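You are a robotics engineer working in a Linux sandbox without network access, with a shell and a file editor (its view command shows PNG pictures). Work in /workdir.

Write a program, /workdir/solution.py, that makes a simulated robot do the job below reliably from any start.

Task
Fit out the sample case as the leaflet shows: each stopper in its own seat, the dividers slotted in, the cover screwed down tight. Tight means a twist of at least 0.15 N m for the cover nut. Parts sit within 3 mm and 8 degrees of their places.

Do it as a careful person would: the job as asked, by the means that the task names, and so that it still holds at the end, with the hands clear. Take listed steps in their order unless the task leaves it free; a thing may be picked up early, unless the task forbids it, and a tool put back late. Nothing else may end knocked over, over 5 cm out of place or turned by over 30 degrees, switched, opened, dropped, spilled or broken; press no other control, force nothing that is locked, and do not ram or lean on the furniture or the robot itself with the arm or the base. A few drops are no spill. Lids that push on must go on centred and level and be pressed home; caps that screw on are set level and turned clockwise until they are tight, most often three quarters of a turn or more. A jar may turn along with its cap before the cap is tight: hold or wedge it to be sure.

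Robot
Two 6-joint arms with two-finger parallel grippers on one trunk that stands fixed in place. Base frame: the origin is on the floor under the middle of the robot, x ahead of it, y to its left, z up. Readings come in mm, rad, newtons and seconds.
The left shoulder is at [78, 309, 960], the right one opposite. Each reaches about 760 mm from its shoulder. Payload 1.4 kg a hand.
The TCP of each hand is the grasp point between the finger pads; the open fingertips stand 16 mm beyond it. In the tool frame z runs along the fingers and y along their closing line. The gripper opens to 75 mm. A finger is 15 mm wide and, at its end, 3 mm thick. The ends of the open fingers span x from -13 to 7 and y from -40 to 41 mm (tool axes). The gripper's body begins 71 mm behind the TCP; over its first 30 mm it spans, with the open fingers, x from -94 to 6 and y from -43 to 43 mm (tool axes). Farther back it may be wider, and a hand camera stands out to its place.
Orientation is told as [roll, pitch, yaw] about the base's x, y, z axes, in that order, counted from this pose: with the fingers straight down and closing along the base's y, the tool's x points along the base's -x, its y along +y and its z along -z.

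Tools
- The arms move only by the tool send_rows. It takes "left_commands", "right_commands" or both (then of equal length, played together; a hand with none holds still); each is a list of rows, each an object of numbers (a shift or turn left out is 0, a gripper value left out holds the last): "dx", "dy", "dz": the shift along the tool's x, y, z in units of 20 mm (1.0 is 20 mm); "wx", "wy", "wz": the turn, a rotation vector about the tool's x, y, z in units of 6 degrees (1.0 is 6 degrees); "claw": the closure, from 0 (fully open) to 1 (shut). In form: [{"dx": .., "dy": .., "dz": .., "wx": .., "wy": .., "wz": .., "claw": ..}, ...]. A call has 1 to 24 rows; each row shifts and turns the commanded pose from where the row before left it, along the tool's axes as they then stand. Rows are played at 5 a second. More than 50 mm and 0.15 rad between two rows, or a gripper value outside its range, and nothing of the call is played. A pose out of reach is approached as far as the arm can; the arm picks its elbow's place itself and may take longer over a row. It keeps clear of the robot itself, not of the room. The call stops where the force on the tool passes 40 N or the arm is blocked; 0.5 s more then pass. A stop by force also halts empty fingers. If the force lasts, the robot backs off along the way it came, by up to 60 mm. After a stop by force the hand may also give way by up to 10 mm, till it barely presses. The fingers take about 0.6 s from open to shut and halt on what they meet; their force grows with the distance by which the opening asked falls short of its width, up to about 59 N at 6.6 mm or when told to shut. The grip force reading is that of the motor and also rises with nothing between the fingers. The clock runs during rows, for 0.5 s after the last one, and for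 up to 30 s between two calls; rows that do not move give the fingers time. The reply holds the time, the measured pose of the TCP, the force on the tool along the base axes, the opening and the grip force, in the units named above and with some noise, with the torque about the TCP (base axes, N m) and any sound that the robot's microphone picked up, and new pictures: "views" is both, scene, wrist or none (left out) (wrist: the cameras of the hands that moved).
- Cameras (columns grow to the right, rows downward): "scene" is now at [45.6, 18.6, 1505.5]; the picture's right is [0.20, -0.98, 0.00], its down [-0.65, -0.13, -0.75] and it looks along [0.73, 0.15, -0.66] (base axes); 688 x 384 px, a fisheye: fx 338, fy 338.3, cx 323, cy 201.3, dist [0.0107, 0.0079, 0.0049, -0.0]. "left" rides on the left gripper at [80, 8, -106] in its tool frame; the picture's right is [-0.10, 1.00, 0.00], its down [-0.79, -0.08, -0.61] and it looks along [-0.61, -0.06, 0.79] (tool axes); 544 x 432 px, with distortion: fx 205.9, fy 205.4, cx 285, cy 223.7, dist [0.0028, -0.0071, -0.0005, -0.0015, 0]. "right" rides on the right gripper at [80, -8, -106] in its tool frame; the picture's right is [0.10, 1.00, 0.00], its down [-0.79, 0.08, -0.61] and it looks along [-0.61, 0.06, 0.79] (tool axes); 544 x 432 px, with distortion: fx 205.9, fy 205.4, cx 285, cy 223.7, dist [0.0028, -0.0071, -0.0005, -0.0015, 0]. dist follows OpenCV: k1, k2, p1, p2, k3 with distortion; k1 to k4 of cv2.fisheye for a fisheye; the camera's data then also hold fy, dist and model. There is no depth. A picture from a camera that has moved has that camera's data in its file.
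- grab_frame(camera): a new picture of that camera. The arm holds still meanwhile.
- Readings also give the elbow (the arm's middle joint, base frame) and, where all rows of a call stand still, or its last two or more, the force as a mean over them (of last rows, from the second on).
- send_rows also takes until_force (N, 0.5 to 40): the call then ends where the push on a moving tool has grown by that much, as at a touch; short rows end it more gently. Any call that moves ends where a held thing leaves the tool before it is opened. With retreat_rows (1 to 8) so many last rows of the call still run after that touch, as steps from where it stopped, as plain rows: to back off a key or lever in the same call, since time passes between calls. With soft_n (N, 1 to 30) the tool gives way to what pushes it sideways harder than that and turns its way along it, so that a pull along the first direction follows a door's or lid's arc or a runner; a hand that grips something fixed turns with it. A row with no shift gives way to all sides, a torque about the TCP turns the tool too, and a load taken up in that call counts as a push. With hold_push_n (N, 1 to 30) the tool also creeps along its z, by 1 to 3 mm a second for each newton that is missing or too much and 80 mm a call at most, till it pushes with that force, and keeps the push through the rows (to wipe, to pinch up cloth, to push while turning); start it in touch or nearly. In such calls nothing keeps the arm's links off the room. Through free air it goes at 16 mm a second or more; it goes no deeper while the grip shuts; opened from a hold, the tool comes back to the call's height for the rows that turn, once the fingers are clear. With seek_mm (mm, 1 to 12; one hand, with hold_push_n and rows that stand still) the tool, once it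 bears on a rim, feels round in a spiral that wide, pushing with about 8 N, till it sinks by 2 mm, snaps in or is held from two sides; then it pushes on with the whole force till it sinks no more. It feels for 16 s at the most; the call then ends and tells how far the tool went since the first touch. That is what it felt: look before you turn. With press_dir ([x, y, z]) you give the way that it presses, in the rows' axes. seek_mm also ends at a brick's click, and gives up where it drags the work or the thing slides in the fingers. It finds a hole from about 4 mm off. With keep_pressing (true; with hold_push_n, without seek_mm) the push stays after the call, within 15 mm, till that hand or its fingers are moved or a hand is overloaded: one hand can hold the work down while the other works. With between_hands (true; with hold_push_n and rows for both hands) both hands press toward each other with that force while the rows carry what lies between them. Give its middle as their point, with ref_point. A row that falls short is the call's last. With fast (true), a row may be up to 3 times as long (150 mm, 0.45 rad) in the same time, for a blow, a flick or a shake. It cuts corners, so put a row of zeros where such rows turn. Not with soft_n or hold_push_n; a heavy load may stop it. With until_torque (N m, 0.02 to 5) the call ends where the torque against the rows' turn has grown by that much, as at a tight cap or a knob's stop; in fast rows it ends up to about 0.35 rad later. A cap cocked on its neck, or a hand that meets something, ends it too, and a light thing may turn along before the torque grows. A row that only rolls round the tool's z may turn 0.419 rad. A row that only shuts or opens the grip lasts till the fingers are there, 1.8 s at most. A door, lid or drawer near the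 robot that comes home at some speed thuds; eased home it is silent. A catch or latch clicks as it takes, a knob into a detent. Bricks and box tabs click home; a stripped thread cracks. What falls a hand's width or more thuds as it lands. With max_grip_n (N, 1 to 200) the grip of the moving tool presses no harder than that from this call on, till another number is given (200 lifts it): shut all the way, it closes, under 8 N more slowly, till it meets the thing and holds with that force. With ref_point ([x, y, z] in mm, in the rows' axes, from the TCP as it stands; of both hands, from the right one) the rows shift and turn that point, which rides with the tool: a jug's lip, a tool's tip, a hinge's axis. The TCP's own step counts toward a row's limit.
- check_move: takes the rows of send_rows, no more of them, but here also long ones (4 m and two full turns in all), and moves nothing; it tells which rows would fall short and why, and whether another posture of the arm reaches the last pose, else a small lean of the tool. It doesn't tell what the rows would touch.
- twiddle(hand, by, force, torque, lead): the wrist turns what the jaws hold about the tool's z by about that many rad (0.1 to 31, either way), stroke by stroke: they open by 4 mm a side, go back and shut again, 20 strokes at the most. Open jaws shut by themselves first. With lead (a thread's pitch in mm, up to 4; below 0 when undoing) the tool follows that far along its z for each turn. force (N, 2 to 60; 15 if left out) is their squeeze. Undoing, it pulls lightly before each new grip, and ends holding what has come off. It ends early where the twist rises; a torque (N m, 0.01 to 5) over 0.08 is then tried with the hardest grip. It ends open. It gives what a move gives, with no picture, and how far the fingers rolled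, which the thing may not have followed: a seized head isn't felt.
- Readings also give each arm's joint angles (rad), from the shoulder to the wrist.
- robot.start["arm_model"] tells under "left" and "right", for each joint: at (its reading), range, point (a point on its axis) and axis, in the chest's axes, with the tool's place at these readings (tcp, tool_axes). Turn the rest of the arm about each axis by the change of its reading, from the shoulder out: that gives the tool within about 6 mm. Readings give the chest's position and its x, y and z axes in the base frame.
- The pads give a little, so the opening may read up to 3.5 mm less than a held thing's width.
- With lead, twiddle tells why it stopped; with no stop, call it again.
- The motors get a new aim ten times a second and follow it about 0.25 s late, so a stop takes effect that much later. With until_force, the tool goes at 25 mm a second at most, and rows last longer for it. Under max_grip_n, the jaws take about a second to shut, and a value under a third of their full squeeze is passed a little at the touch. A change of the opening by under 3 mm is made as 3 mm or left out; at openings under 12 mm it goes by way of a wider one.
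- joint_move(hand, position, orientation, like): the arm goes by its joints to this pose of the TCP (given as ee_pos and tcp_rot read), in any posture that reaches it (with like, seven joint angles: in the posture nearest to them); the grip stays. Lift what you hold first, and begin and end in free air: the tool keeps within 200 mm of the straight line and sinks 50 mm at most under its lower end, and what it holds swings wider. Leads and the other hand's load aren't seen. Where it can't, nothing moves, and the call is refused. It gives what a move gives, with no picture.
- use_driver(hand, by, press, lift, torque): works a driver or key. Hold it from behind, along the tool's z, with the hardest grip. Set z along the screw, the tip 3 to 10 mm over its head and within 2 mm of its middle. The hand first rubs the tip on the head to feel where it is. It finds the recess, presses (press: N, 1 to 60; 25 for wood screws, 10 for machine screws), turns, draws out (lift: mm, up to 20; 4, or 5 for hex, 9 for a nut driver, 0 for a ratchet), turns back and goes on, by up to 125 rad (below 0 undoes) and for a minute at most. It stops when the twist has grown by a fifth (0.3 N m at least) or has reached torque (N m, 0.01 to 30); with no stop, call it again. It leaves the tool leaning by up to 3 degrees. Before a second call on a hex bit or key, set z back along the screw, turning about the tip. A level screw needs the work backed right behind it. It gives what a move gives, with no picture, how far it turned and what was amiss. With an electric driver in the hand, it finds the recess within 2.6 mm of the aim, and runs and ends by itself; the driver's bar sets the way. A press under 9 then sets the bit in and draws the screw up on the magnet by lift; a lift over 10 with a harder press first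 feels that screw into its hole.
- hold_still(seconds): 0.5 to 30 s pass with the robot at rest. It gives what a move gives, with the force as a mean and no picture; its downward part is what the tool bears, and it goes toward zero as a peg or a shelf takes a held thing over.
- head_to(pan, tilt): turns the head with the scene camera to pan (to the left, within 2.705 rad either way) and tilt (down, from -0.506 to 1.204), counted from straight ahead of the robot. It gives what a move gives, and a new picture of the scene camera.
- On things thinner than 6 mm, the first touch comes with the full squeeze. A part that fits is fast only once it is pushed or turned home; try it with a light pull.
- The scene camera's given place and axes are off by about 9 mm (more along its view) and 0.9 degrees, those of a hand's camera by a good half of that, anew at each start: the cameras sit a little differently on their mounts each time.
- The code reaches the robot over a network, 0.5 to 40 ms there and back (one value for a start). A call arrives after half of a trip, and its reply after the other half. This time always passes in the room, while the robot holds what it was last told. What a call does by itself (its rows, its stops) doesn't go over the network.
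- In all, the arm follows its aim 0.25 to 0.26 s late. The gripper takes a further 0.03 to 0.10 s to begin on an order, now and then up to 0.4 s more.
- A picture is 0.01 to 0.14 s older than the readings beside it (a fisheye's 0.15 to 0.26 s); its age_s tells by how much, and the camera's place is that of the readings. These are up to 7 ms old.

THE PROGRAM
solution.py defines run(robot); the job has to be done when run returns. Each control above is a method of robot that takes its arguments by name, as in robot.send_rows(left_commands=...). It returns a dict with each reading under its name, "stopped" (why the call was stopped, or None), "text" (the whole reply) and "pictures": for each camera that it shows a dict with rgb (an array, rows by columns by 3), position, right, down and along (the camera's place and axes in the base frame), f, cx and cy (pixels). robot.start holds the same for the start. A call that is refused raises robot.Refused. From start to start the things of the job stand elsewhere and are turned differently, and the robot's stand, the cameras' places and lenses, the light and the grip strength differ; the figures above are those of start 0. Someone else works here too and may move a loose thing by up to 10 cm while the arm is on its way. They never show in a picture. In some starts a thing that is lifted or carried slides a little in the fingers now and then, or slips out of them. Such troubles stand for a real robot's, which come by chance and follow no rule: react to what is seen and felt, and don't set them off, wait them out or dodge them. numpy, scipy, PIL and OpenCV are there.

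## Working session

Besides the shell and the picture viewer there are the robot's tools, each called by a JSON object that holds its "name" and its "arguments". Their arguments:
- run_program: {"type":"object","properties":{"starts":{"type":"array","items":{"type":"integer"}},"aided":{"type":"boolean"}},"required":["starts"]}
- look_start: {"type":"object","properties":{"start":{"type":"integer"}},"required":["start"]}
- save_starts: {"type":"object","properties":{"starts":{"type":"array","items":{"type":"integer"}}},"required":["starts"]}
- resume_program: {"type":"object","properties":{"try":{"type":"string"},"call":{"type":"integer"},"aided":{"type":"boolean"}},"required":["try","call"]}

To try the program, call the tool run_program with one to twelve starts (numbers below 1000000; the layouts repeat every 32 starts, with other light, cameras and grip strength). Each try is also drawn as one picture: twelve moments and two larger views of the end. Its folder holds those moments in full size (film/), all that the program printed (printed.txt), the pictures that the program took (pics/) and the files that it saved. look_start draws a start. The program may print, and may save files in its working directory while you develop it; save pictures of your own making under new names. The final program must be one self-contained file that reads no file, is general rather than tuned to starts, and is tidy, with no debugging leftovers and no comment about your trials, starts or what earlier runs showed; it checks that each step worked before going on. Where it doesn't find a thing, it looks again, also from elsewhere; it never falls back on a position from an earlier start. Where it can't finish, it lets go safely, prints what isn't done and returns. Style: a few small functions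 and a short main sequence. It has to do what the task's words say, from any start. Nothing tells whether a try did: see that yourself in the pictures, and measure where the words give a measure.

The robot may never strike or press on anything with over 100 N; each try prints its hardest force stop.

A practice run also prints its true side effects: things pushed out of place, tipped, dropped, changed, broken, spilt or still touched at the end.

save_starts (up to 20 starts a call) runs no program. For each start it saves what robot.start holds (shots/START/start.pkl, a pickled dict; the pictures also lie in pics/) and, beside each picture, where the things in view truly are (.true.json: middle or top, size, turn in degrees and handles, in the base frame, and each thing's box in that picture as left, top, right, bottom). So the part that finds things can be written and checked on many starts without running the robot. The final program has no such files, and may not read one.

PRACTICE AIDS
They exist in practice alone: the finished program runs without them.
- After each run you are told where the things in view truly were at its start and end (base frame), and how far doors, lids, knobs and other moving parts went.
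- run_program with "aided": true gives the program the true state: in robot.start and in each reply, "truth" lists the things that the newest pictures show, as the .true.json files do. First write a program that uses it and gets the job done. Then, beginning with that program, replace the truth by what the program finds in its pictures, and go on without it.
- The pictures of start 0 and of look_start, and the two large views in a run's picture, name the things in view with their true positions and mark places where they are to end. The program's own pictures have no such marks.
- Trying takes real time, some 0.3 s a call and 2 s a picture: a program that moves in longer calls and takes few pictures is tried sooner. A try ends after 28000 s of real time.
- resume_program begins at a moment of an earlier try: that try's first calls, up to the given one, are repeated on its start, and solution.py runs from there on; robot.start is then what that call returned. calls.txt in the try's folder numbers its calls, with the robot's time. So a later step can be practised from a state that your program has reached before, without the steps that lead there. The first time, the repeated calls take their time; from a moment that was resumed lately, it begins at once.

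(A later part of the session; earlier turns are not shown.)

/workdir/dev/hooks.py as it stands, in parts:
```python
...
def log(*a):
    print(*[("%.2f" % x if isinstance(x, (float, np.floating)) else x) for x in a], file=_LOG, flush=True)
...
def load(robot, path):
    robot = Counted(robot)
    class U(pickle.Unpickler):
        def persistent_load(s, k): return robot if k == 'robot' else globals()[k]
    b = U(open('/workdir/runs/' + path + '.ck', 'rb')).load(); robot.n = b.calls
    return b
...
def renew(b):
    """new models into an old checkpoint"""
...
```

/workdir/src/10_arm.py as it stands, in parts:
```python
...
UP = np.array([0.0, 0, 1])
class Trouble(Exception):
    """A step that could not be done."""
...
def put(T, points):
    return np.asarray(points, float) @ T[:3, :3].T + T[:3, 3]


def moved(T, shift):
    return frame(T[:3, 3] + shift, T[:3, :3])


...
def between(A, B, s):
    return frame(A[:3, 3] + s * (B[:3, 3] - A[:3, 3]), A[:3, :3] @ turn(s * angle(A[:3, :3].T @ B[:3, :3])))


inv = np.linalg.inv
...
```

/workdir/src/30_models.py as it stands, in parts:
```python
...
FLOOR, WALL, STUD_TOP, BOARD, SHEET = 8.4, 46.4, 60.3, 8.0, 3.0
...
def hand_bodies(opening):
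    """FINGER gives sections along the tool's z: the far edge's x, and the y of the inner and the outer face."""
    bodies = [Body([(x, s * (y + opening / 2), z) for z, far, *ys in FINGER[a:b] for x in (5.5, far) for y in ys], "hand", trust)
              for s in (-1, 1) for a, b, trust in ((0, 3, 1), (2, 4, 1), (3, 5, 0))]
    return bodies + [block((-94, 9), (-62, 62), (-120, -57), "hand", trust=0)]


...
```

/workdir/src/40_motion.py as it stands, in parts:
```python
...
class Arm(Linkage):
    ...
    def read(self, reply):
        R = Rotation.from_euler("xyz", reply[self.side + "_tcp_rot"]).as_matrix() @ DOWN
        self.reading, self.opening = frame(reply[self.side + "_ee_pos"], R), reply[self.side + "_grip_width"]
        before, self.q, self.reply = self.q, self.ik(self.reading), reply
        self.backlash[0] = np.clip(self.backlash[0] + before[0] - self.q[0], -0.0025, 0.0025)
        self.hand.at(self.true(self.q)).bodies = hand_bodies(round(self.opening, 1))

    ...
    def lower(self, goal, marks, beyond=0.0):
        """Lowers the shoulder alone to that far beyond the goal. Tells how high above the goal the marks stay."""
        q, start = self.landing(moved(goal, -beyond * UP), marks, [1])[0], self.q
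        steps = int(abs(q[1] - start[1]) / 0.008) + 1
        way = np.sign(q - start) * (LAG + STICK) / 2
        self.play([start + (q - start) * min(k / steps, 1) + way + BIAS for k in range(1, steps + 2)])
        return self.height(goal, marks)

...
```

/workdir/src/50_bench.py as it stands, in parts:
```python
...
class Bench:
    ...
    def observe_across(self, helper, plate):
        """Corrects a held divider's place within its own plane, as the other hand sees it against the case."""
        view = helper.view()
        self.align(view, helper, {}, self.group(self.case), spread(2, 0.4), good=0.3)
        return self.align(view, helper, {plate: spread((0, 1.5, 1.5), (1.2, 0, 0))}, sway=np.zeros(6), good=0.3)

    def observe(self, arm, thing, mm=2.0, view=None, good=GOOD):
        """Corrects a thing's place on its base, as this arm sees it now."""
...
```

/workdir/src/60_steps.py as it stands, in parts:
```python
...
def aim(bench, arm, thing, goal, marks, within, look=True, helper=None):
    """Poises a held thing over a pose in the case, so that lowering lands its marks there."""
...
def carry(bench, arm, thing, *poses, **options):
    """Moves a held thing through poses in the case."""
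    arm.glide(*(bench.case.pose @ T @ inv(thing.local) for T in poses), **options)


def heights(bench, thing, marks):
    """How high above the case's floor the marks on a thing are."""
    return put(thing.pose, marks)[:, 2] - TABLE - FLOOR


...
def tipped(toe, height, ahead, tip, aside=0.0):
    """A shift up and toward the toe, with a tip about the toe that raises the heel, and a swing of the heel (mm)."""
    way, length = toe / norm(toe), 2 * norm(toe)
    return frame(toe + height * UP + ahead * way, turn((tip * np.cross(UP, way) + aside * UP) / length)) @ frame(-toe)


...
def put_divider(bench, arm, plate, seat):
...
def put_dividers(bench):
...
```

```bash
cd /workdir && cat src/60_steps.py
```

```text
# ---------------------------------------------------------------- taking and setting down

TIPS = np.array([[0, -12, 12.0], [0, 12, 12]])


def take(bench, arm, thing, grip, force, spare=14):
    """Grips a thing; the grip is the hand's pose in the thing's frame."""
    goal = lambda: upright(thing) @ grip
    arm.jaws(thing.width + spare)
    arm.travel(arm.lifted(goal(), 35))
    bench.observe(arm, thing, 3)
    arm.glide(arm.lifted(goal(), 8))
    for _ in range(3):
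        bench.observe(arm, thing)
        if arm.landing(goal(), TIPS, [1])[1] < 1.5 and abs(arm.height(goal(), TIPS)) < 1.6:
            break
        arm.poise(goal(), TIPS, 1.0, tilt=2)
    arm.jaws(0, force)
    arm.relax()
    log(" gripped", arm.opening, (inv(thing.pose @ grip) @ arm.pose)[:3, 3])  # DEV
    if not -4.5 < arm.opening - thing.width < 2:
        raise Trouble(f"the fingers didn't get the {thing.name}")
    thing.at(moved(thing.pose, -(inv(arm.pose) @ thing.pose)[1, 3] * arm.pose[:3, 1]))
    if thing.play is None:
        bench.observe(arm, thing, 1)
    else:
        pivot, across = frame(arm.pose[:3, 3]), arm.pose[:3, 1] * np.sign(arm.pose[:3, 1] @ thing.pose[:3, 0])
        thing.at(pivot @ frame(R=turn(np.cross(thing.pose[:3, 0], across))) @ inv(pivot) @ thing.pose)
    thing.on(arm.hand)


def let_go(arm, thing, base, spare=12):
    arm.relax()
    arm.jaws(thing.width + spare)
    thing.on(base)


def round_grips(arm, thing, height, leans):
    """Hand poses from all sides for a thing that is round about z, with the fingertips at that height."""
    toward = heading(thing.place - arm.base)
    return [tips_at(thing.place + height * UP, toward + side, lean)
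            for side in (0, 20, -20, 40, -40, 60, -60, 80, -80) for lean in leans]


def bare_table(bench, view, area):
    return (likeness(view, bench.things, area)[..., 0] > 0.45) & (view.colours(bench.things, area) == 0)


def parking_place(bench, arm, view):
    """A bare place at the arm's side of the table, where it reaches straight down."""
    area = grid((450, -420 * arm.sign), (120, 200), 4, TABLE)
    room = 4 * cv2.distanceTransform(np.pad(np.uint8(bare_table(bench, view, area)), 1), cv2.DIST_L2, 5)[1:-1, 1:-1]
    worth = np.minimum(room, 42) - 0.3 * np.maximum(norm(area - arm.base, axis=2) - 480, 0) + 0.02 * np.abs(area[..., 1])
    return area.reshape(-1, 3)[worth.argmax()]


def park_nut(bench, arm, nut, place):
    grip = inv(nut.pose) @ bench.roomiest(arm, round_grips(arm, nut, 2.5, range(0, 45, 4)), 42, nut)
    take(bench, arm, nut, grip, 15)
    goal = bench.roomiest(arm, [flat(*place, yaw) @ inv(nut.local) for yaw in range(0, 360, 10)], 42, nut)
    arm.travel(moved(goal, 12 * UP))
    arm.lower(goal, TIPS, 3)
    let_go(arm, nut, None)
    nut.at(flat(*nut.place[:2], TABLE))


def park_nuts(bench):
    view = bench.scene()
    bench.nuts.sort(key=lambda nut: -nut.place[1])
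    for arm, nuts in zip(bench.arms, (bench.nuts[:2], bench.nuts[2:])):
        for nut in nuts:
            park_nut(bench, arm, nut, parking_place(bench, arm, view))
        arm.rest()


def working_place(bench):
    """As near as the table's edge allows, between the tray and the cover."""
    area = grid((400, 0), (120, 160), 4, TABLE)
    edge = area[(bare_table(bench, bench.scene(), area).mean(1) > 0.5).argmax(), 0, 0]
    right, left = (put(t.pose, t.corners)[:, 1] for t in (bench.tray, bench.cover))
    log("edge", edge, right.max(), left.min())  # DEV
    return flat(max(edge + 72, 425), np.clip((right.max() + left.min()) / 2, -10, 10), TABLE)


def shove_case(bench, goal, touch):
    """Slides the case with both fingertips on its front wall; touch is their x in the case's frame."""
    arm, case = bench.right, bench.case
    hook, off = tips_at((touch, 0, 20), 0, 30), 14 * np.sign(touch + 73)
    arm.jaws(75)
    arm.travel(case.pose @ moved(hook, (off, 0, 50)))
    bench.observe(arm, case, 3)
    arm.glide(case.pose @ moved(hook, (off, 0, 0)))
    aim = goal
    for _ in range(3):
        arm.glide(aim @ hook, step=8)
        case.at(flat(*put(arm.pose @ inv(hook), (0, 0, 0))[:2], TABLE, heading((arm.pose @ inv(hook))[:3, 0])))
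        bench.observe(arm, case, 5)
        log("case", case.place, case.yaw, arm.reply["right_contact_force"])  # DEV
        if abs(case.place[0] - goal[0, 3]) < 6:
            break
        aim = moved(aim, (goal[0, 3] - case.place[0], 0, 0))
    arm.glide(case.pose @ moved(hook, (off, 0, 0)), case.pose @ moved(hook, (off, 0, 60)))


def aim(bench, arm, thing, goal, marks, within, look=True, helper=None):
    """Poises a held thing over a pose in the case, so that lowering lands its marks there."""
    for _ in range(4):
        view = arm.view()
        bench.observe_held(arm, thing, view)
        if look:
            bench.observe(arm, bench.case, 1, view, good=0.3)
        if helper:
            bench.observe_across(helper, thing)
        hand, points = bench.case.pose @ goal @ inv(thing.local), put(thing.local, marks)
        if arm.landing(hand, points, [1])[1] < within and 2 < arm.height(hand, points) < 9:
            break
        arm.poise(hand, points, 0.7 * within, 6)
    return hand, points


def carry(bench, arm, thing, *poses, **options):
    """Moves a held thing through poses in the case."""
    arm.glide(*(bench.case.pose @ T @ inv(thing.local) for T in poses), **options)


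def heights(bench, thing, marks):
    """How high above the case's floor the marks on a thing are."""
    return put(thing.pose, marks)[:, 2] - TABLE - FLOOR


def enter(bench, arm, thing, seat, marks, depth, within, rest=0.0, look=True):
    """Lowers a held thing straight into its seat, down to the height where it is to be let go."""
    for shift in 2 * within * np.array([(0, 0), (0, 1), (0, -1), (1, 0), (-1, 0), (1, 1), (-1, -1), (1, -1), (-1, 1)]):
        carry(bench, arm, thing, moved(seat, (*shift, depth + 10)))
        height = arm.lower(*aim(bench, arm, thing, moved(seat, (*shift, depth)), marks, within, look), 6)
        log(" entered", height)  # DEV
        if height < -1:
            carry(bench, arm, thing, moved(seat, (rest - 2) * UP), step=5)
            log(" seated", (inv(bench.case.pose @ seat) @ thing.pose)[:3, 3])  # DEV
            if thing.place[2] - TABLE - seat[2, 3] < rest + 2.5:
                return
    raise Trouble(f"the {thing.name} doesn't go into its place")


def tipped(toe, height, ahead, tip, aside=0.0):
    """A shift up and toward the toe, with a tip about the toe that raises the heel, and a swing of the heel (mm)."""
    way, length = toe / norm(toe), 2 * norm(toe)
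    return frame(toe + height * UP + ahead * way, turn((tip * np.cross(UP, way) + aside * UP) / length)) @ frame(-toe)


def edge_into_ring(bench, arm, stopper, seat):
    """Sets the stopper's edge into the ring, draws it against the ring's wall and lays it level."""
    radius = stopper.corners[:, 0].max()
    toes, tip = [put(flat(0, 0, 0, yaw), (radius, 0, 0)) for yaw in range(0, 360, 30)], 0.32 * radius
    hand = lambda toe: bench.case.pose @ seat @ tipped(toe, 0, 0, tip) @ inv(stopper.local)
    toe = max(toes, key=lambda toe: bench.ease(arm, hand(toe), stopper.width, stopper) + 0.05 * (hand(toe) @ arm.eye)[2, 3])
    for _ in range(4):
        carry(bench, arm, stopper, seat @ tipped(toe, RING + 10, -2.5, tip))
        hand, points = aim(bench, arm, stopper, seat @ tipped(toe, RING, -2.5, tip), [toe], 1.0)
        log(" entered", arm.lower(hand, points, 4))  # DEV
        carry(bench, arm, stopper, seat @ tipped(toe, 0, 3, tip), step=1.5, push=1)
        log(" drawn", (inv(bench.case.pose @ seat) @ stopper.pose)[:3, 3], heights(bench, stopper, [toe]))  # DEV
        for aside in (0, 3, -3):
            carry(bench, arm, stopper, seat @ frame(np.cross(UP, toe) * aside / norm(toe)) @ tipped(toe, -2, 2, 0), step=5, push=1)
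            log(" level", (inv(bench.case.pose @ seat) @ stopper.pose)[:3, 3])  # DEV
            if heights(bench, stopper, [(0, 0, 0)])[0] < 1.5:
                return
    raise Trouble(f"the {stopper.name} doesn't go into its ring")


def put_stopper(bench, stopper):
    arm, case = bench.right, bench.case
    sides = range(-80, 81, 20) if stopper.round else [0]
    stopper.at(stopper.pose @ flat(0, 0, 0, -stopper.yaw * stopper.round))
    options = []
    for lean in range(4, 37, 4):
        grips = [tips_at((0, 0, stopper.hold), side, lean) for side in sides]
        ends = [[bench.ease(arm, T @ G, stopper.width + spare, stopper) for G in grips]
                for T, spare in ((stopper.pose, 14), (case.pose @ stopper.seat, 8))]
        pick, place = (np.argmax(np.array(end) - 0.01 * np.abs(sides)) for end in ends)
        options.append((ends[0][pick] + ends[1][place] - 0.12 * lean, lean, sides[pick], sides[place]))
    worth, lean, pick, place = max(options)
    log(stopper.name, worth, lean, pick, place)  # DEV
    take(bench, arm, stopper, tips_at((0, 0, stopper.hold), pick, lean), 10)
    seat = stopper.seat @ flat(0, 0, 0, place - pick)
    arm.travel(moved(case.pose @ seat @ inv(stopper.local), 45 * UP))
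    bench.observe(arm, case, 3)
    if stopper.round:
        edge_into_ring(bench, arm, stopper, seat)
    else:
        enter(bench, arm, stopper, seat, [(x, 0, 0) for x in (-20, 20)], BOX, 0.8, max(BOX - stopper.hold, 0))
    for f in (2, 6):  # DEV
        if stopper.round: arm.press(f, stopper.place); log(" press", heights(bench, stopper, [(0, 0, 0)]))  # DEV
    let_go(arm, stopper, case, 8)
    arm.glide(moved(arm.pose, 25 * UP), step=5)
    arm.glide(arm.over(stopper.place + [15, 0, 70], 5))
    view = arm.view()
    bench.observe(arm, case, view=view)
    stopper.local = seat
    ok = bench.align(view, arm, {stopper: stopper.doubt(1.5)}, sway=np.zeros(6))
    log(" placed", ok, (inv(seat) @ stopper.local)[:3, 3], arm.reply["t"], truth(bench.robot, stopper.name, "right"))  # DEV


def face(arm, plate):
    """Makes the divider's nearer end its heel. Tells which way along its x leads away from the arm."""
    plate.local = plate.local @ flat(0, 0, 0, 180 * (put(inv(plate.pose), arm.base)[1] > 0))
    return -np.sign(put(inv(plate.pose), arm.base)[0])


def upright(plate):
    return flat(*plate.place, plate.yaw)


def square_grip(arm, plate, pose, margin=0.1):
    """A grip near the heel of a divider in that pose, or None. Its clips let it tilt a little toward the arm."""
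    away = -np.sign(put(inv(pose), arm.base)[0])
    grips = (frame(R=turn((0, -away * tilt, 0))) @ tips_at((0, -plate.hold, 24), 90, lean)
             for tilt in (0, 0.06) for lean in range(30, 47, 4))
    return next((G for G in grips if arm.room(pose @ G) > margin), None)


def astride(bench, arm, plate, grip, opening):
    """Lowers the open fingers to both sides of a divider."""
    arm.jaws(opening)
    arm.travel(arm.lifted(upright(plate) @ grip, 28))
    bench.observe(arm, plate, good=0.3)
    arm.poise(upright(plate) @ grip, TIPS, 2, 22, tilt=3)
    arm.lower(upright(plate) @ grip, TIPS)


def swung(pose, yaw):
    """The long rack, or its divider, turned about the point that stays when its heel is moved."""
    return pose @ flat(0, 40, 0, yaw) @ flat(0, -40, 0)


def plan_hook(bench, arm, plate):
    """How to draw the long divider within reach with one pad behind its top edge: cost, grip, opening and shift."""
    away, pose = face(arm, plate), upright(plate)
    swing = next((yaw for yaw in range(50) if square_grip(arm, plate, swung(pose, -away * yaw)) is not None), 50)
    shift = put(swung(pose, -away * min(swing + 3, 20)), (0, -130, 0)) - put(pose, (0, -130, 0))
    wedge = lambda slant, lean, _: np.degrees(np.arctan(np.tan(np.radians(lean)) * np.sin(np.radians(slant))))
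    others = [t for t in bench.things if t is not plate]
    for (slant, lean, roll), opening in product(sorted(product(range(15, 80, 5), range(36, 61, 3), range(15, 76, 15)),
                                                       key=lambda way: max(wedge(*way), 30) + 0.1 * way[2]), (30, 42)):
        grip = tool((5 * away, -130, 37), 90 - away * slant, lean, away * roll) \
            @ frame((-5.5, away * opening / 2, 12 / np.cos(np.radians(lean)) - 16))
        if arm.room(pose @ grip) > 0.06:
            points = put(pose @ grip, hand_points(opening))
            if min(t.gap(np.vstack([points, points + shift])) for t in others) > 7 \
                    and plate.gap(points) > 0 and plate.gap(points + 6 * away * pose[:3, 0]) > 1:
                return wedge(slant, lean, roll) + 2 * swing, grip, opening, shift - 5 * away * pose[:3, 0]
    return np.inf, None, 0, None


def draw_long_rack(bench, arm):
    """Draws one end of the long divider toward the robot, until a hand can take it."""
    plate = bench.long_divider
    for _ in range(6):
        away = face(arm, plate)
        arm.jaws(75)
        arm.travel(arm.over(put(plate.pose, (-60 * away, -60, 85)), 25))
        bench.observe(arm, plate, 6)
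        log(" rack", plate.base.place, plate.base.yaw, plate.local[:3, 3], np.degrees(angle(plate.local)))  # DEV
        spy(bench, plate)  # DEV
        if square_grip(arm, plate, upright(plate)) is not None:
            return
        cost, grip, opening, shift = plan_hook(bench, arm, plate)
        if grip is None:
            break
        log("hook", arm.side, cost, grip[:3, 2], opening, shift)  # DEV
        astride(bench, arm, plate, grip, opening)
        snap(bench, arm, [plate.base, plate]); goal = moved(arm.pose, shift); log(" off", (inv(upright(plate)) @ arm.pose - grip)[:3, 3])  # DEV
        arm.glide(moved(arm.pose, shift), step=3, push=0.5)
        rack = inv(upright(plate)) @ plate.base.pose
        plate.base.at(swung(upright(plate), -away * np.degrees((norm(shift) - 5) / 170)) @ rack)
        snap(bench, arm, [plate.base, plate]); log(" off", (arm.pose - goal)[:3, 3])  # DEV
        arm.glide(arm.lifted(arm.pose, 35), step=6)
    raise Trouble("the long divider stays out of reach")


def turn_back(bench, arm, rack, home):
    """Pushes the nearer clip of the empty long rack until the rack stands about as it stood."""
    for _ in range(3):
        if abs(heading((inv(home) @ rack.pose)[:3, 0])) < 17:
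            return
        end = min((-60, 60), key=lambda y: put(rack.pose, (0, y, 0))[0])
        start, goal = put(rack.pose, (-30, end, 8)), put(between(rack.pose, home, 0.7), (-13, end, 8))
        tips = lambda p: arm.over(p + 3 * UP, 30, 70, ahead=16)
        arm.jaws(10)
        arm.travel(arm.lifted(tips(start), 25))
        bench.observe(arm, rack, 3, good=0.3)
        arm.lower(tips(put(rack.pose, (-30, end, 8))), TIPS)
        arm.glide(tips(goal), step=3)
        snap(bench, arm, [rack]); log(" off", (arm.pose - tips(goal))[:3, 3])  # DEV
        rack.at(between(rack.pose, home, 0.7))
        arm.glide(arm.lifted(tips(start), 40))
        bench.observe(arm, rack, 6, good=0.3)
        log(" turned back", rack.place, rack.yaw)  # DEV
    raise Trouble("the long rack stays turned")


def drag_rack(bench, arm, plate, goal):
    """Slides the short rack toward a pose, by one of its dividers. The jaws first turn it square to them."""
    rack, away = plate.base, face(arm, plate)
    forks = ((tips_at((0, -plate.hold, 25), 90 - away * slant, lean), slant) for slant in range(0, 60, 2) for lean in (34, 40, 46))
    grip, slant = next((G, slant) for G, slant in forks if arm.room(upright(plate) @ G) > 0.08 or slant == 58)
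    log("fork", slant, rack.place, rack.yaw)  # DEV
    astride(bench, arm, plate, moved(grip, (6 * away * np.sin(np.radians(slant)), 0, 0)),
            20 * np.tan(np.radians(slant)) + 18 / np.cos(np.radians(slant)))
    pivot = frame(put(plate.pose, (0, -plate.hold, 0)))
    arm.jaws(0, 30)
    rack.at(pivot @ flat(0, 0, 0, -away * slant) @ inv(pivot) @ rack.pose)
    bench.observe(arm, plate, 5, good=0.3)
    log(" turned", rack.place, rack.yaw, arm.opening, np.degrees(angle(plate.local)))  # DEV
    hold = inv(rack.pose) @ arm.pose
    way = [rack.pose] + list(takewhile(lambda T: arm.room(T @ hold) > 0.05, (between(rack.pose, goal, k / 20) for k in range(1, 21))))
    arm.glide(way[-1] @ hold, step=5)
    rack.at(way[-1])
    arm.relax()
    arm.jaws(20)
    arm.glide(arm.lifted(arm.pose, 30))
    bench.observe(arm, plate, 4, good=0.3)
    log(" dragged", len(way), rack.place, rack.yaw, goal[:3, 3], heading(goal[:3, 0]))  # DEV


def handy_place(bench, arm, rack, plates):
    """The nearest pose of the rack, clear of the other things, in which all its dividers are within reach."""
    away, others = face(arm, plates[0]), [t for t in bench.things[1:] if not t.rides(rack)]
    outline = grid((0, 0), (72, 72), 8, 4).reshape(-1, 3)
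    moves = sorted(product(range(0, 80, 4), range(-50, 1, 10), range(-30, 31, 10)), key=lambda m: m[0] + 0.6 * np.hypot(*m[1:]))
    for swing, x, y in moves:
        pose = moved(rack.pose @ flat(0, 0, 0, -away * swing), (x, y, 0))
        if all(square_grip(arm, p, moved(pose, (15, 0, 0)) @ p.local) is not None for p in plates[::-1]) \
                and min(t.gap(put(pose, outline)) for t in others) > 2:
            return pose
    raise Trouble("there is no room to turn the short rack")


def slot_in(bench, arm, plate, seat, helper):
    """Sets the divider's heel into its slot, draws it to the slot's back and sweeps the toe over the other slot."""
    heel, toe = ends = np.array([[0, -plate.half, 0], [0, plate.half, 0]])
    depth, tip = WALL - FLOOR, 12

    def sunk():
        bench.observe_across(helper, plate)
        log(" sunk", *(put(inv(bench.case.pose @ seat) @ plate.pose, ends) - ends - depth * UP).round(1))  # DEV
        return depth - heights(bench, plate, ends)

    for shift in (0, 1.5, -1.5, 0, 3, -3):
        start = lambda height: seat @ frame((shift, 0, 0)) @ tipped(heel, height, -1.5, tip)
        carry(bench, arm, plate, start(depth + 9))
        arm.lower(*aim(bench, arm, plate, start(depth - 1), [heel, heel + (0, 70, 0)], 0.7, helper=helper), 5)
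        spy(bench, plate)  # DEV
        if sunk()[0] < 2.5:
            continue
        carry(bench, arm, plate, seat @ tipped(heel, depth - 7, 2, tip), step=1.5)
        sunk()  # DEV
        for aside in (0, 5, -5, 10, -10):
            carry(bench, arm, plate, seat @ tipped(heel, depth - 7, 2, -3, aside), step=2)
            if sunk().min() > 4:
                break
        else:
            continue
        bench.observe(arm, bench.case, good=0.3)
        for aside in (0, 3, -3):
            carry(bench, arm, plate, seat @ tipped(heel, -2, 0, 0, aside), step=4, push=1.5)
            if sunk().min() > depth - 4:
                return
    raise Trouble(f"the {plate.name} doesn't go into its slots")


def put_divider(bench, arm, plate, seat):
    case, helper = bench.case, bench.other(arm)
    grip = square_grip(arm, plate, upright(plate), 0.05)
    if grip is None:
        raise Trouble(f"the {plate.name} is out of reach")
    log(plate.name, grip[:3, 2])  # DEV
    take(bench, arm, plate, grip, 200)
    arm.glide(arm.lifted(arm.pose, 20), step=4)
    away = -np.sign(put(inv(case.pose @ seat), helper.base)[0])
    helper.jaws(75)
    helper.travel(case.pose @ seat @ tool((-105 * away, plate.half / 2 - 40, 92), 90 - 78 * away, 28))
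    arm.travel(moved(case.pose @ seat @ inv(plate.local), 65 * UP))
    bench.observe(arm, case, 3)
    slot_in(bench, arm, plate, seat, helper)
    let_go(arm, plate, case, 10)
    plate.local = seat
    arm.glide(moved(arm.pose, 25 * UP), step=5)
    spy(bench, plate)  # DEV


def put_dividers(bench):
    plate, home = bench.long_divider, bench.long_rack.pose
    arm = min(bench.arms, key=lambda arm: plan_hook(bench, arm, plate)[0])
    draw_long_rack(bench, arm)
    put_divider(bench, arm, plate, flat(0, 0, FLOOR, 90 - 90 * arm.sign))
    bench.other(arm).rest()
    turn_back(bench, arm, bench.long_rack, home)
    arm.rest()
    arm, rack, home = bench.right, bench.short_rack, bench.short_rack.pose
    plates = bench.short_dividers
    for plate in plates:
        face(arm, plate)
    drag_rack(bench, arm, plates[0], handy_place(bench, arm, rack, plates))
    for plate, y in zip(plates[::-1], SLOTS):
        if plate is plates[0]:
            drag_rack(bench, arm, plate, home)
        put_divider(bench, arm, plate, flat(0, y, FLOOR, -90))


def put_cover(bench):
    arm, case, cover = bench.left, bench.case, bench.cover
    grips = [tips_at((0, 0, 7), -90, lean) for lean in range(10, 46, 3)]
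    grip = max(grips, key=lambda G: min(arm.room(moved(T @ G, 40 * UP)) for T in (cover.pose, case.pose @ cover.seat)))
    arm.travel(moved(case.pose @ cover.seat @ grip, 20 * UP))
    bench.observe(arm, case, 3)
    bench.observe(arm, case, 1)
    drift = arm.drift
    take(bench, arm, cover, grip, 45, 24)
    arm.travel(moved(case.pose @ cover.seat @ inv(cover.local), 45 * UP))
    arm.drift = drift
    enter(bench, arm, cover, cover.seat, [(x, y, 0) for x, y in STUDS], STUD_TOP - WALL, 1.2, look=False)
    log("cover", (inv(case.pose) @ cover.pose)[:3, 3], cover.yaw - case.yaw)  # DEV
    let_go(arm, cover, case)
    cover.bodies = make_cover("haze").bodies
    cover.local = cover.seat


def screw_nut(bench, arm, nut, stud):
    case = bench.case
    grip = inv(nut.pose) @ bench.roomiest(arm, round_grips(arm, nut, 3, [0])[:1], 42, nut)
    take(bench, arm, nut, grip, 15)
    yaw = heading(stud.place - arm.base) - heading(arm.pose[:3, 0] * -1) + nut.yaw
    goal = lambda height: flat(*stud.place[:2], TABLE + STUD_TOP + height, yaw) @ inv(nut.local)
    arm.travel(goal(25))
    bench.observe(arm, case, 3)
    arm.glide(goal(12))
    for _ in range(4):
        view = arm.view()
        bench.observe_held(arm, nut, view)
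        bench.align(view, arm, {case: case.doubt(1), bench.cover: bench.cover.doubt(1)})
        bench.align(view, arm, {stud: stud.doubt(1)}, sway=np.zeros(6))
        marks = [nut.local[:3, 3]]
        log(stud.local[:3, 3], nut.local[:3, 3], bench.cover.local[:3, 3])  # DEV
        if arm.landing(goal(0), marks, [1])[1] < 0.7 and arm.height(goal(0), marks) < 9:
            break
        arm.poise(goal(0), marks, 0.5, 6)
    log("nut down", arm.lower(goal(0), marks, 6))  # DEV
    arm.press(2, nut.place)
    log("nut pressed", nut.place - stud.place - (STUD_TOP - WALL) * UP)  # DEV
    snap(bench, arm, [nut, stud])  # DEV
```

```bash
cd /workdir && cat dev/hooks.py dev/build.sh dev/lg.sh dev/x5.py dev/x7.py dev/x8.py dev/m.py; ls runs | tail -5
```

```text
# ---- dev only
import pickle, time, os
np.set_printoptions(suppress=True, precision=2, linewidth=200)
_LOG = open("log.txt", "w"); _N = [0]; SAVE = [True]
def log(*a):
    print(*[("%.2f" % x if isinstance(x, (float, np.floating)) else x) for x in a], file=_LOG, flush=True)
def show(view, things, wanted, match):
    _N[0] += 1
    log("  [%03d] fit" % _N[0], ",".join(t.name[:10] for t in wanted[:1]), "%.2f" % match, "n=%d" % sum(t.seen for t in wanted))
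    if SAVE[0]:
        k = 2
        im = cv2.resize((255 * (view.rgb[:, :, ::-1] / 255) ** 0.8).astype(np.uint8), None, fx=k, fy=k, interpolation=cv2.INTER_CUBIC)
        try:
            for u in view.pixels(view.outlines(things, wanted, 4.0)[0]):
                cv2.circle(im, tuple(np.int32((u + .5) * k * 16 - 8)), 14, (255, 255, 0), -1, cv2.LINE_AA, 4)
        except Exception as e: pass
        cv2.imwrite("f%03d.jpg" % _N[0], im if view.data["model"] == "fisheye" else im[::-1, ::-1], [1, 88])
def snap(b, arm, wanted): show(arm.view(), b.things + [arm.hand], wanted, 0)
def truth(robot, name, camera="scene"):
    t = robot.grab_frame(camera=camera).get("truth") or []
    return [(np.round(x["centre"], 1), x["yaw"]) for x in t if name in x["name"]]
def extra(r): return [l for l in r['text'].split('\n') if not l.startswith(('left_', 'right_', 'chest', 'head', 't:'))]
class Counted:
    def __init__(self, robot, n=0): self.r, self.n, self.start = robot, n, robot.start
    def __getattr__(self, k):
        def f(**a):
            self.n += 1
            return getattr(self.r, k)(**a)
        return f
def save(b, name):
    for a in b.arms: a.reply = {k: v for k, v in a.reply.items() if k != 'pictures'}
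    class P(pickle.Pickler):
        def persistent_id(s, o):
            if o is b.robot: return 'robot'
            if isinstance(o, type) and globals().get(o.__name__) is o and o.__name__ in ('Body', 'Thing', 'Arm', 'Bench', 'View'): return o.__name__
    b.calls = b.robot.n
    with open(name + '.ck', 'wb') as f: P(f).dump(b)
    log('SAVED', name, 'call', b.calls, 't', max(a.reply['t'] for a in b.arms))
def load(robot, path):
    robot = Counted(robot)
    class U(pickle.Unpickler):
        def persistent_load(s, k): return robot if k == 'robot' else globals()[k]
    b = U(open('/workdir/runs/' + path + '.ck', 'rb')).load(); robot.n = b.calls
    return b
def run(robot):
    import traceback
    try: main(robot)
    except Exception: log('CRASH', traceback.format_exc()[-500:]); print('CRASH')
def renew(b):
    """new models into an old checkpoint"""
    b.case.bodies = make_case(make_stoppers()).bodies
    if not hasattr(b, 'studs'):
        b.studs = [make_stud().on(b.case, flat(x, y, WALL)) for x, y in STUDS]; b.things += b.studs
    for t, n in zip([b.table, b.tray] + b.stoppers + b.nuts + b.short_dividers + [b.long_divider], [make_table(), make_tray()] + make_stoppers() + [make_nut()] * 4 + [make_short_divider()] * 4 + [make_long_divider()]):
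        t.bodies = n.bodies
        t.__dict__.update({k: v for k, v in n.__dict__.items() if k not in ("base", "local")})
    for t in b.things + [a.hand for a in b.arms]: t.play = IN_CLIPS if t.base in (b.long_rack, b.short_rack) else None
    b.cover.bodies = make_cover('haze' if b.cover.base is b.case else 'glass').bodies
    return b
DUMP = [40]
def dump(b, view, arm, loose, wanted, sway):
    if not SAVE[0] or DUMP[0] <= 0: return
    DUMP[0] -= 1
    T = b.in_view(arm); ix = lambda t: -1 if t is None else T.index(t) if t in T else -2
    pickle.dump(dict(pic=view.data, cam=view.pose, things=[(t.name, ix(t.base), t.local, t.pose) for t in T], w=arm and arm.opening,
                     loose={ix(t): s for t, s in loose.items()}, wanted=[ix(t) for t in wanted], sway=sway), open('d%03d.pkl' % _N[0], 'wb'))
def spy(b, thing):
    t = b.robot.grab_frame(camera="scene").get("truth") or []
    t = [x for x in t if x["name"] == thing.name]
    if t:
        x = min(t, key=lambda x: norm(np.array(x["centre"]) - thing.place)); log(" true", np.array(x["centre"]), x["yaw"])
#!/bin/bash
# usage: dev/build.sh [dev files appended after the source]
cd /workdir; cat src/*.py "$@" > solution.py; python -c "import ast;ast.parse(open('solution.py').read())" && wc -l solution.py
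#!/bin/bash
# compact log view: dev/lg.sh RUN [first] [count]; poise runs are shown as count + last state
python - "$@" <<'P'
import sys,glob,re
a=sys.argv[1:]; L=open(glob.glob('/workdir/runs/'+a[0]+'*')[0]+'/log.txt').read().split('\n'); out=['']; n=0
for i,l in enumerate(L):
    if 'nudge' in l or re.match(r' *m \d',l) or not l.strip(): continue
    l=re.sub(r' +',' ',l).replace('[ ','[').replace(' ]',']')
    if l.startswith(' poise'):
        n+=1; last=l[7:]; continue
    if n: out[-1]+=' P%d(%s)'%(n,last); n=0
    m=re.match(r' \[(\d+)\] fit (.*) ([\d.]+) n=',l)
    if m: out[-1]+=(' %d:%s%s'%(int(m[1]),m[2].replace(' ','')[:4],m[3][1:])) if float(m[3])<float(__import__("os").environ.get("Q",0.55)) else ""
    elif l.startswith(' '): out[-1]+=' |'+l
    else: out.append(l)
f=int(a[1]) if len(a)>1 else 0; c=int(a[2]) if len(a)>2 else 90
for l in out[f:][:c]: print(l[:int(__import__("os").environ.get("W",700))])
P
def run(robot):
    b=Bench(Counted(robot)); SAVE[0]=False; b.survey(); save(b,'survey')
    park_nuts(b); save(b,'parked'); SAVE[0]=True
    shove_case(b,working_place(b),-49.5); b.right.rest(); save(b,'drawn')
    log(truth(b.robot,'case'), b.case.place, b.case.yaw)
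    put_cover(b); b.left.rest(); save(b,'covered')
def main(robot):
    b=renew(load(robot,'021_start0/wound')); b.robot.n=419; a=b.left; nut=b.nuts[0]; stud=b.studs[0]; case=b.case
    a.read(robot.start); a.sync(); nut.local[2,3]=4.87
    def look():
        v=a.view()
        b.align(v,a,{case:case.doubt(2),b.cover:b.cover.doubt(0.5),nut:spread((0.2,0.2,1.5),0)})
        log('  nut %.2f'%nut.local[2,3],'case',case.place[:2],case.yaw)
    hand=lambda side,h: tips_at(nut.place+h*UP,heading(stud.place-a.base)+side,0)
    look()
    for k in range(6):
        grip=inv(flat(*nut.place,heading(-a.pose[:3,0])))@a.pose; y0=heading(-a.pose[:3,0]); c=heading(stud.place-a.base); z=nut.place
        ys=np.linspace(y0,c-102,9)
        try:
          for y1,y2 in zip(ys,ys[1:]):
            a.follow(np.array([a.solve(flat(*z,y)@grip) for y in np.linspace(y1,y2,int((y1-y2)/7.5)+2)[1:]]),push=2)
            log('   yaw %.1f'%(heading(-a.pose[:3,0])-y2),a.reply['left_moment'][2],np.round(put(a.pose@inv(grip),(0,0,0))-z,1),a.reply.get('sound'))
        except Trouble as e: log(e, a.opening, put(a.pose@inv(grip),(0,0,0))-z)
        look(); a.relax(); a.jaws(48)
        s0=heading(-a.pose[:3,0])-c
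        a.follow(a.line([hand(s0,15)],10))
        a.follow(np.array([a.solve(hand(s,15)) for s in np.linspace(s0,102,28)]))
        look()
        a.glide(hand(102,5)); a.poise(hand(102,3.5),TIPS,1.2,tilt=2)
        a.jaws(0,12); a.relax(); log(k,'grip',a.opening,a.reply['left_grasp_force'],a.reply['t'])
        save(b,'g%d'%k)
    a.jaws(48); a.rest()
def main(robot):
    b=renew(load(robot,'018_start0/drawn'))
    for a in b.arms: a.hand.bodies=hand_bodies(round(a.opening,1))
    try: put_dividers(b)
    except Trouble as e: log(e)
import sys,cv2,numpy as np
# m.py run cols scale [x0,y0,x1,y1] n n n...
run,cols,sc=sys.argv[1],int(sys.argv[2]),float(sys.argv[3]); a=sys.argv[4:]; box=None
import glob
run=glob.glob('/workdir/runs/'+run+'*')[0]
if ',' in a[0]: box=[int(x) for x in a[0].split(',')]; a=a[1:]
ims=[]
for n in a:
    im=cv2.imread(f'{run}/f{int(n):03d}.jpg')
    if box: im=im[box[1]:box[3],box[0]:box[2]]
    im=cv2.resize(im,None,fx=sc,fy=sc,interpolation=cv2.INTER_AREA if sc<1 else cv2.INTER_CUBIC); cv2.putText(im,n,(3,14),0,0.5,(0,255,255),1); ims.append(im)
H=max(i.shape[0] for i in ims);W=max(i.shape[1] for i in ims)
ims=[cv2.copyMakeBorder(i,0,H-i.shape[0],0,W-i.shape[1],0) for i in ims]
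while len(ims)%cols: ims.append(ims[0]*0)
cv2.imwrite('/workdir/tmp/a.png',np.vstack([np.hstack(ims[i:i+cols]) for i in range(0,len(ims),cols)]))
028_start0
029_start0
030_start0
031_start0
032_start0
```

View /workdir/start0/pics/000_scene.png

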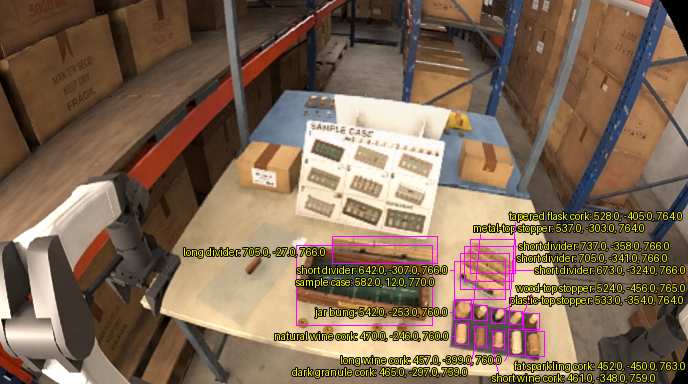

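```bash
cd /workdir && python - <<'P'
import re
p='src/60_steps.py'; s=open(p).read()
a=s.index('def slot_in('); b=s.index('def put_divider(')
s=s[:a]+'''def slot_in(bench, arm, plate, seat, helper):
    """Wiggles the divider's toe into its slot, pushes it to the slot's back and wiggles the heel into the other slot."""
    toe, heel = ends = np.array([[0, plate.half, 0], [0, -plate.half, 0]])
    depth = WALL - FLOOR
    pose = lambda sunk, ahead, tip: seat @ tipped(toe, depth - sunk, ahead, tip)

    def wiggle(start, end, pivot, mm, **options):
        sways = [between(start, end, k / 5) @ tipped(pivot, 0, 0, 0, mm * (-1) ** k) for k in range(1, 5)]
        carry(bench, arm, plate, start, *sways, end, step=2.5, **options)

    def sunk():
        log(" blind", *(put(inv(bench.case.pose @ seat) @ plate.pose, ends) - ends - depth * UP).round(1))  # DEV
        bench.observe(arm, bench.case, good=0.3)
        bench.observe_across(helper, plate)
        log(" sunk", *(put(inv(bench.case.pose @ seat) @ plate.pose, ends) - ends - depth * UP).round(1), bench.case.place[:2].round(1))  # DEV
        return depth - heights(bench, plate, ends)

    for sway in (3, 4, 5, 3, 5, 7, 4, 7):
        log("try", sway, arm.reply["t"])  # DEV
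        carry(bench, arm, plate, pose(-9, -1.5, 10))
        arm.lower(*aim(bench, arm, plate, pose(0.5, -1.5, 10), ends, 1.2, helper=helper), 4.5)
        if sunk()[0] < 3:
            wiggle(pose(3, -2.5, 10), pose(7, -1.5, 10), heel, sway)
            if sunk()[0] < 3:
                continue
        wiggle(pose(5, 2, 10), pose(11, 3.5, 3), toe, sway)
        if sunk().min() < 4:
            continue
        for _ in range(2):
            wiggle(pose(12, 0, 1), pose(depth + 2, 0, 0), toe, 1.5, push=1)
            if sunk().min() > depth - 4:
                return
    raise Trouble(f"the {plate.name} doesn't go into its slots")


'''+s[b:]
s=s.replace('''        for _ in range(2):
            wiggle(pose(12, 0, 1), pose(depth + 2, 0, 0), toe, 1.5, push=1)
            if sunk().min() > depth - 4:
                return
''','''        carry(bench, arm, plate, pose(15, 0, 0), pose(depth + 2, 0, 0), step=4)
        if sunk().min() > depth - 4:
            return
''').replace("def wiggle(start, end, pivot, mm, **options):","def wiggle(start, end, pivot, mm):").replace("end, step=2.5, **options)","end, step=2.5)")
open(p,'w').write(s)
P
cat > dev/x8.py <<'P'
_slot=slot_in
def slot_in(b,arm,plate,seat,helper):
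    for k in range(3):
        _slot(b,arm,plate,seat,helper); log('IN')
        if k<2: carry(b,arm,plate,moved(seat,55*UP),step=5)
def main(robot):
    b=renew(load(robot,'018_start0/drawn'))
    for a in b.arms: a.hand.bodies=hand_bodies(round(a.opening,1))
    try: put_dividers(b)
    except Trouble as e: log(e)
P
dev/build.sh dev/hooks.py dev/x8.py
```

```text
1455 solution.py
```

{"name": "resume_program", "arguments": {"try": "018_start0", "call": 171, "aided": true}}

```text
start 0: the program ran to its end; ended at 267 s after 24 calls; force stops 0; side effects: none; picture: runs/033_start0/film.png
truly, at the start (base frame, mm): sample case middle [582.0, 12.0, 770.0], turned -90.0 degrees; long wine cork middle [457.0, -399.0, 760.0], turned -95.0 degrees; natural wine cork middle [470.0, -246.0, 760.0], turned -95.0 degrees; fat sparkling cork middle [452.0, -450.0, 763.0], turned -95.0 degrees; dark granule cork middle [465.0, -297.0, 759.0], turned -95.0 degrees; short wine cork middle [461.0, -348.0, 759.0], turned -95.0 degrees; plastic-top stopper middle [533.0, -354.0, 764.0], turned -95.0 degrees; wood-top stopper middle [524.0, -456.0, 765.0], turned -95.0 degrees; jar bung middle [542.0, -253.0, 760.0], turned -95.0 degrees; metal-top stopper middle [537.0, -303.0, 764.0], turned -95.0 degrees; tapered flask cork middle [528.0, -405.0, 764.0], turned -95.0 degrees; long divider middle [705.0, -27.0, 766.0], turned -88.0 degrees; short divider middle [642.0, -307.0, 766.0], turned -118.0 degrees; short divider middle [673.0, -324.0, 766.0], turned -118.0 degrees; short divider middle [705.0, -341.0, 766.0], turned -118.0 degrees; short divider middle [737.0, -358.0, 766.0], turned -118.0 degrees
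truly, at the end (base frame, mm): sample case middle [443.0, -2.0, 770.0], turned -92.0 degrees; long wine cork middle [457.0, -399.0, 760.0], turned -95.0 degrees; natural wine cork middle [470.0, -246.0, 760.0], turned -95.0 degrees; fat sparkling cork middle [452.0, -450.0, 763.0], turned -95.0 degrees; dark granule cork middle [465.0, -297.0, 759.0], turned -95.0 degrees; short wine cork middle [461.0, -348.0, 759.0], turned -95.0 degrees; plastic-top stopper middle [533.0, -354.0, 764.0], turned -95.0 degrees; wood-top stopper middle [524.0, -456.0, 765.0], turned -95.0 degrees; jar bung middle [542.0, -253.0, 760.0], turned -95.0 degrees; metal-top stopper middle [537.0, -303.0, 764.0], turned -95.0 degrees; tapered flask cork middle [528.0, -405.0, 764.0], turned -95.0 degrees; long divider middle [693.0, -28.0, 766.0], turned -69.0 degrees; short divider middle [642.0, -307.0, 766.0], turned -118.0 degrees; short divider middle [673.0, -324.0, 766.0], turned -118.0 degrees; short divider middle [705.0, -341.0, 766.0], turned -118.0 degrees; short divider middle [737.0, -358.0, 766.0], turned -118.0 degrees
```

```bash
cd /workdir && dev/lg.sh 033; tail -12 runs/033*/log.txt; tail -3 runs/033*/calls.txt | cut -c1-200
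```

```text
 | rack [704.8 -15.37 740.] 2.75 [-0. 0.25 8.] [-2.81 0. 179.98] | true [705. -27. 766.] -88.00
hook left 64.19 [-0.34 0.73 -0.59] 42 [-62.58 -13.27 0.] P2(0.32 0.96 h 23.7) 3:long.00 | off [-2.52 0.58 3.95] 4:long.00 | off [-1.94 5.65 -10.45] | rack [694.08 -17.44 740.] 21.87 [0.01 1.61 8.] [-5.83 0. 179.91] | true [693. -28. 766.] -69.00
long divider [0. 0.72 -0.69]
the left arm can't reach [649. 84. 795.]
  [004] fit long rack 0.00 n=100
 off [ -1.94   5.65 -10.45]
      m 0.87 w 0.86
  [005] fit long rack 0.87 n=229
 rack [694.08 -17.44 740.  ] 21.87 [0.01 1.61 8.  ] [ -5.83   0.   179.91]
 true [693. -28. 766.] -69.00
long divider [ 0.    0.72 -0.69]
      m 0.67 w 0.49
  [006] fit long rack 0.58 n=101
      m 0.87 w 0.83
  [007] fit long rack 0.85 n=98
the left arm can't reach [649.  84. 795.]
193 264.4 s joint_move
194 266.9 s send_rows
195 266.9 s grab_frame
```

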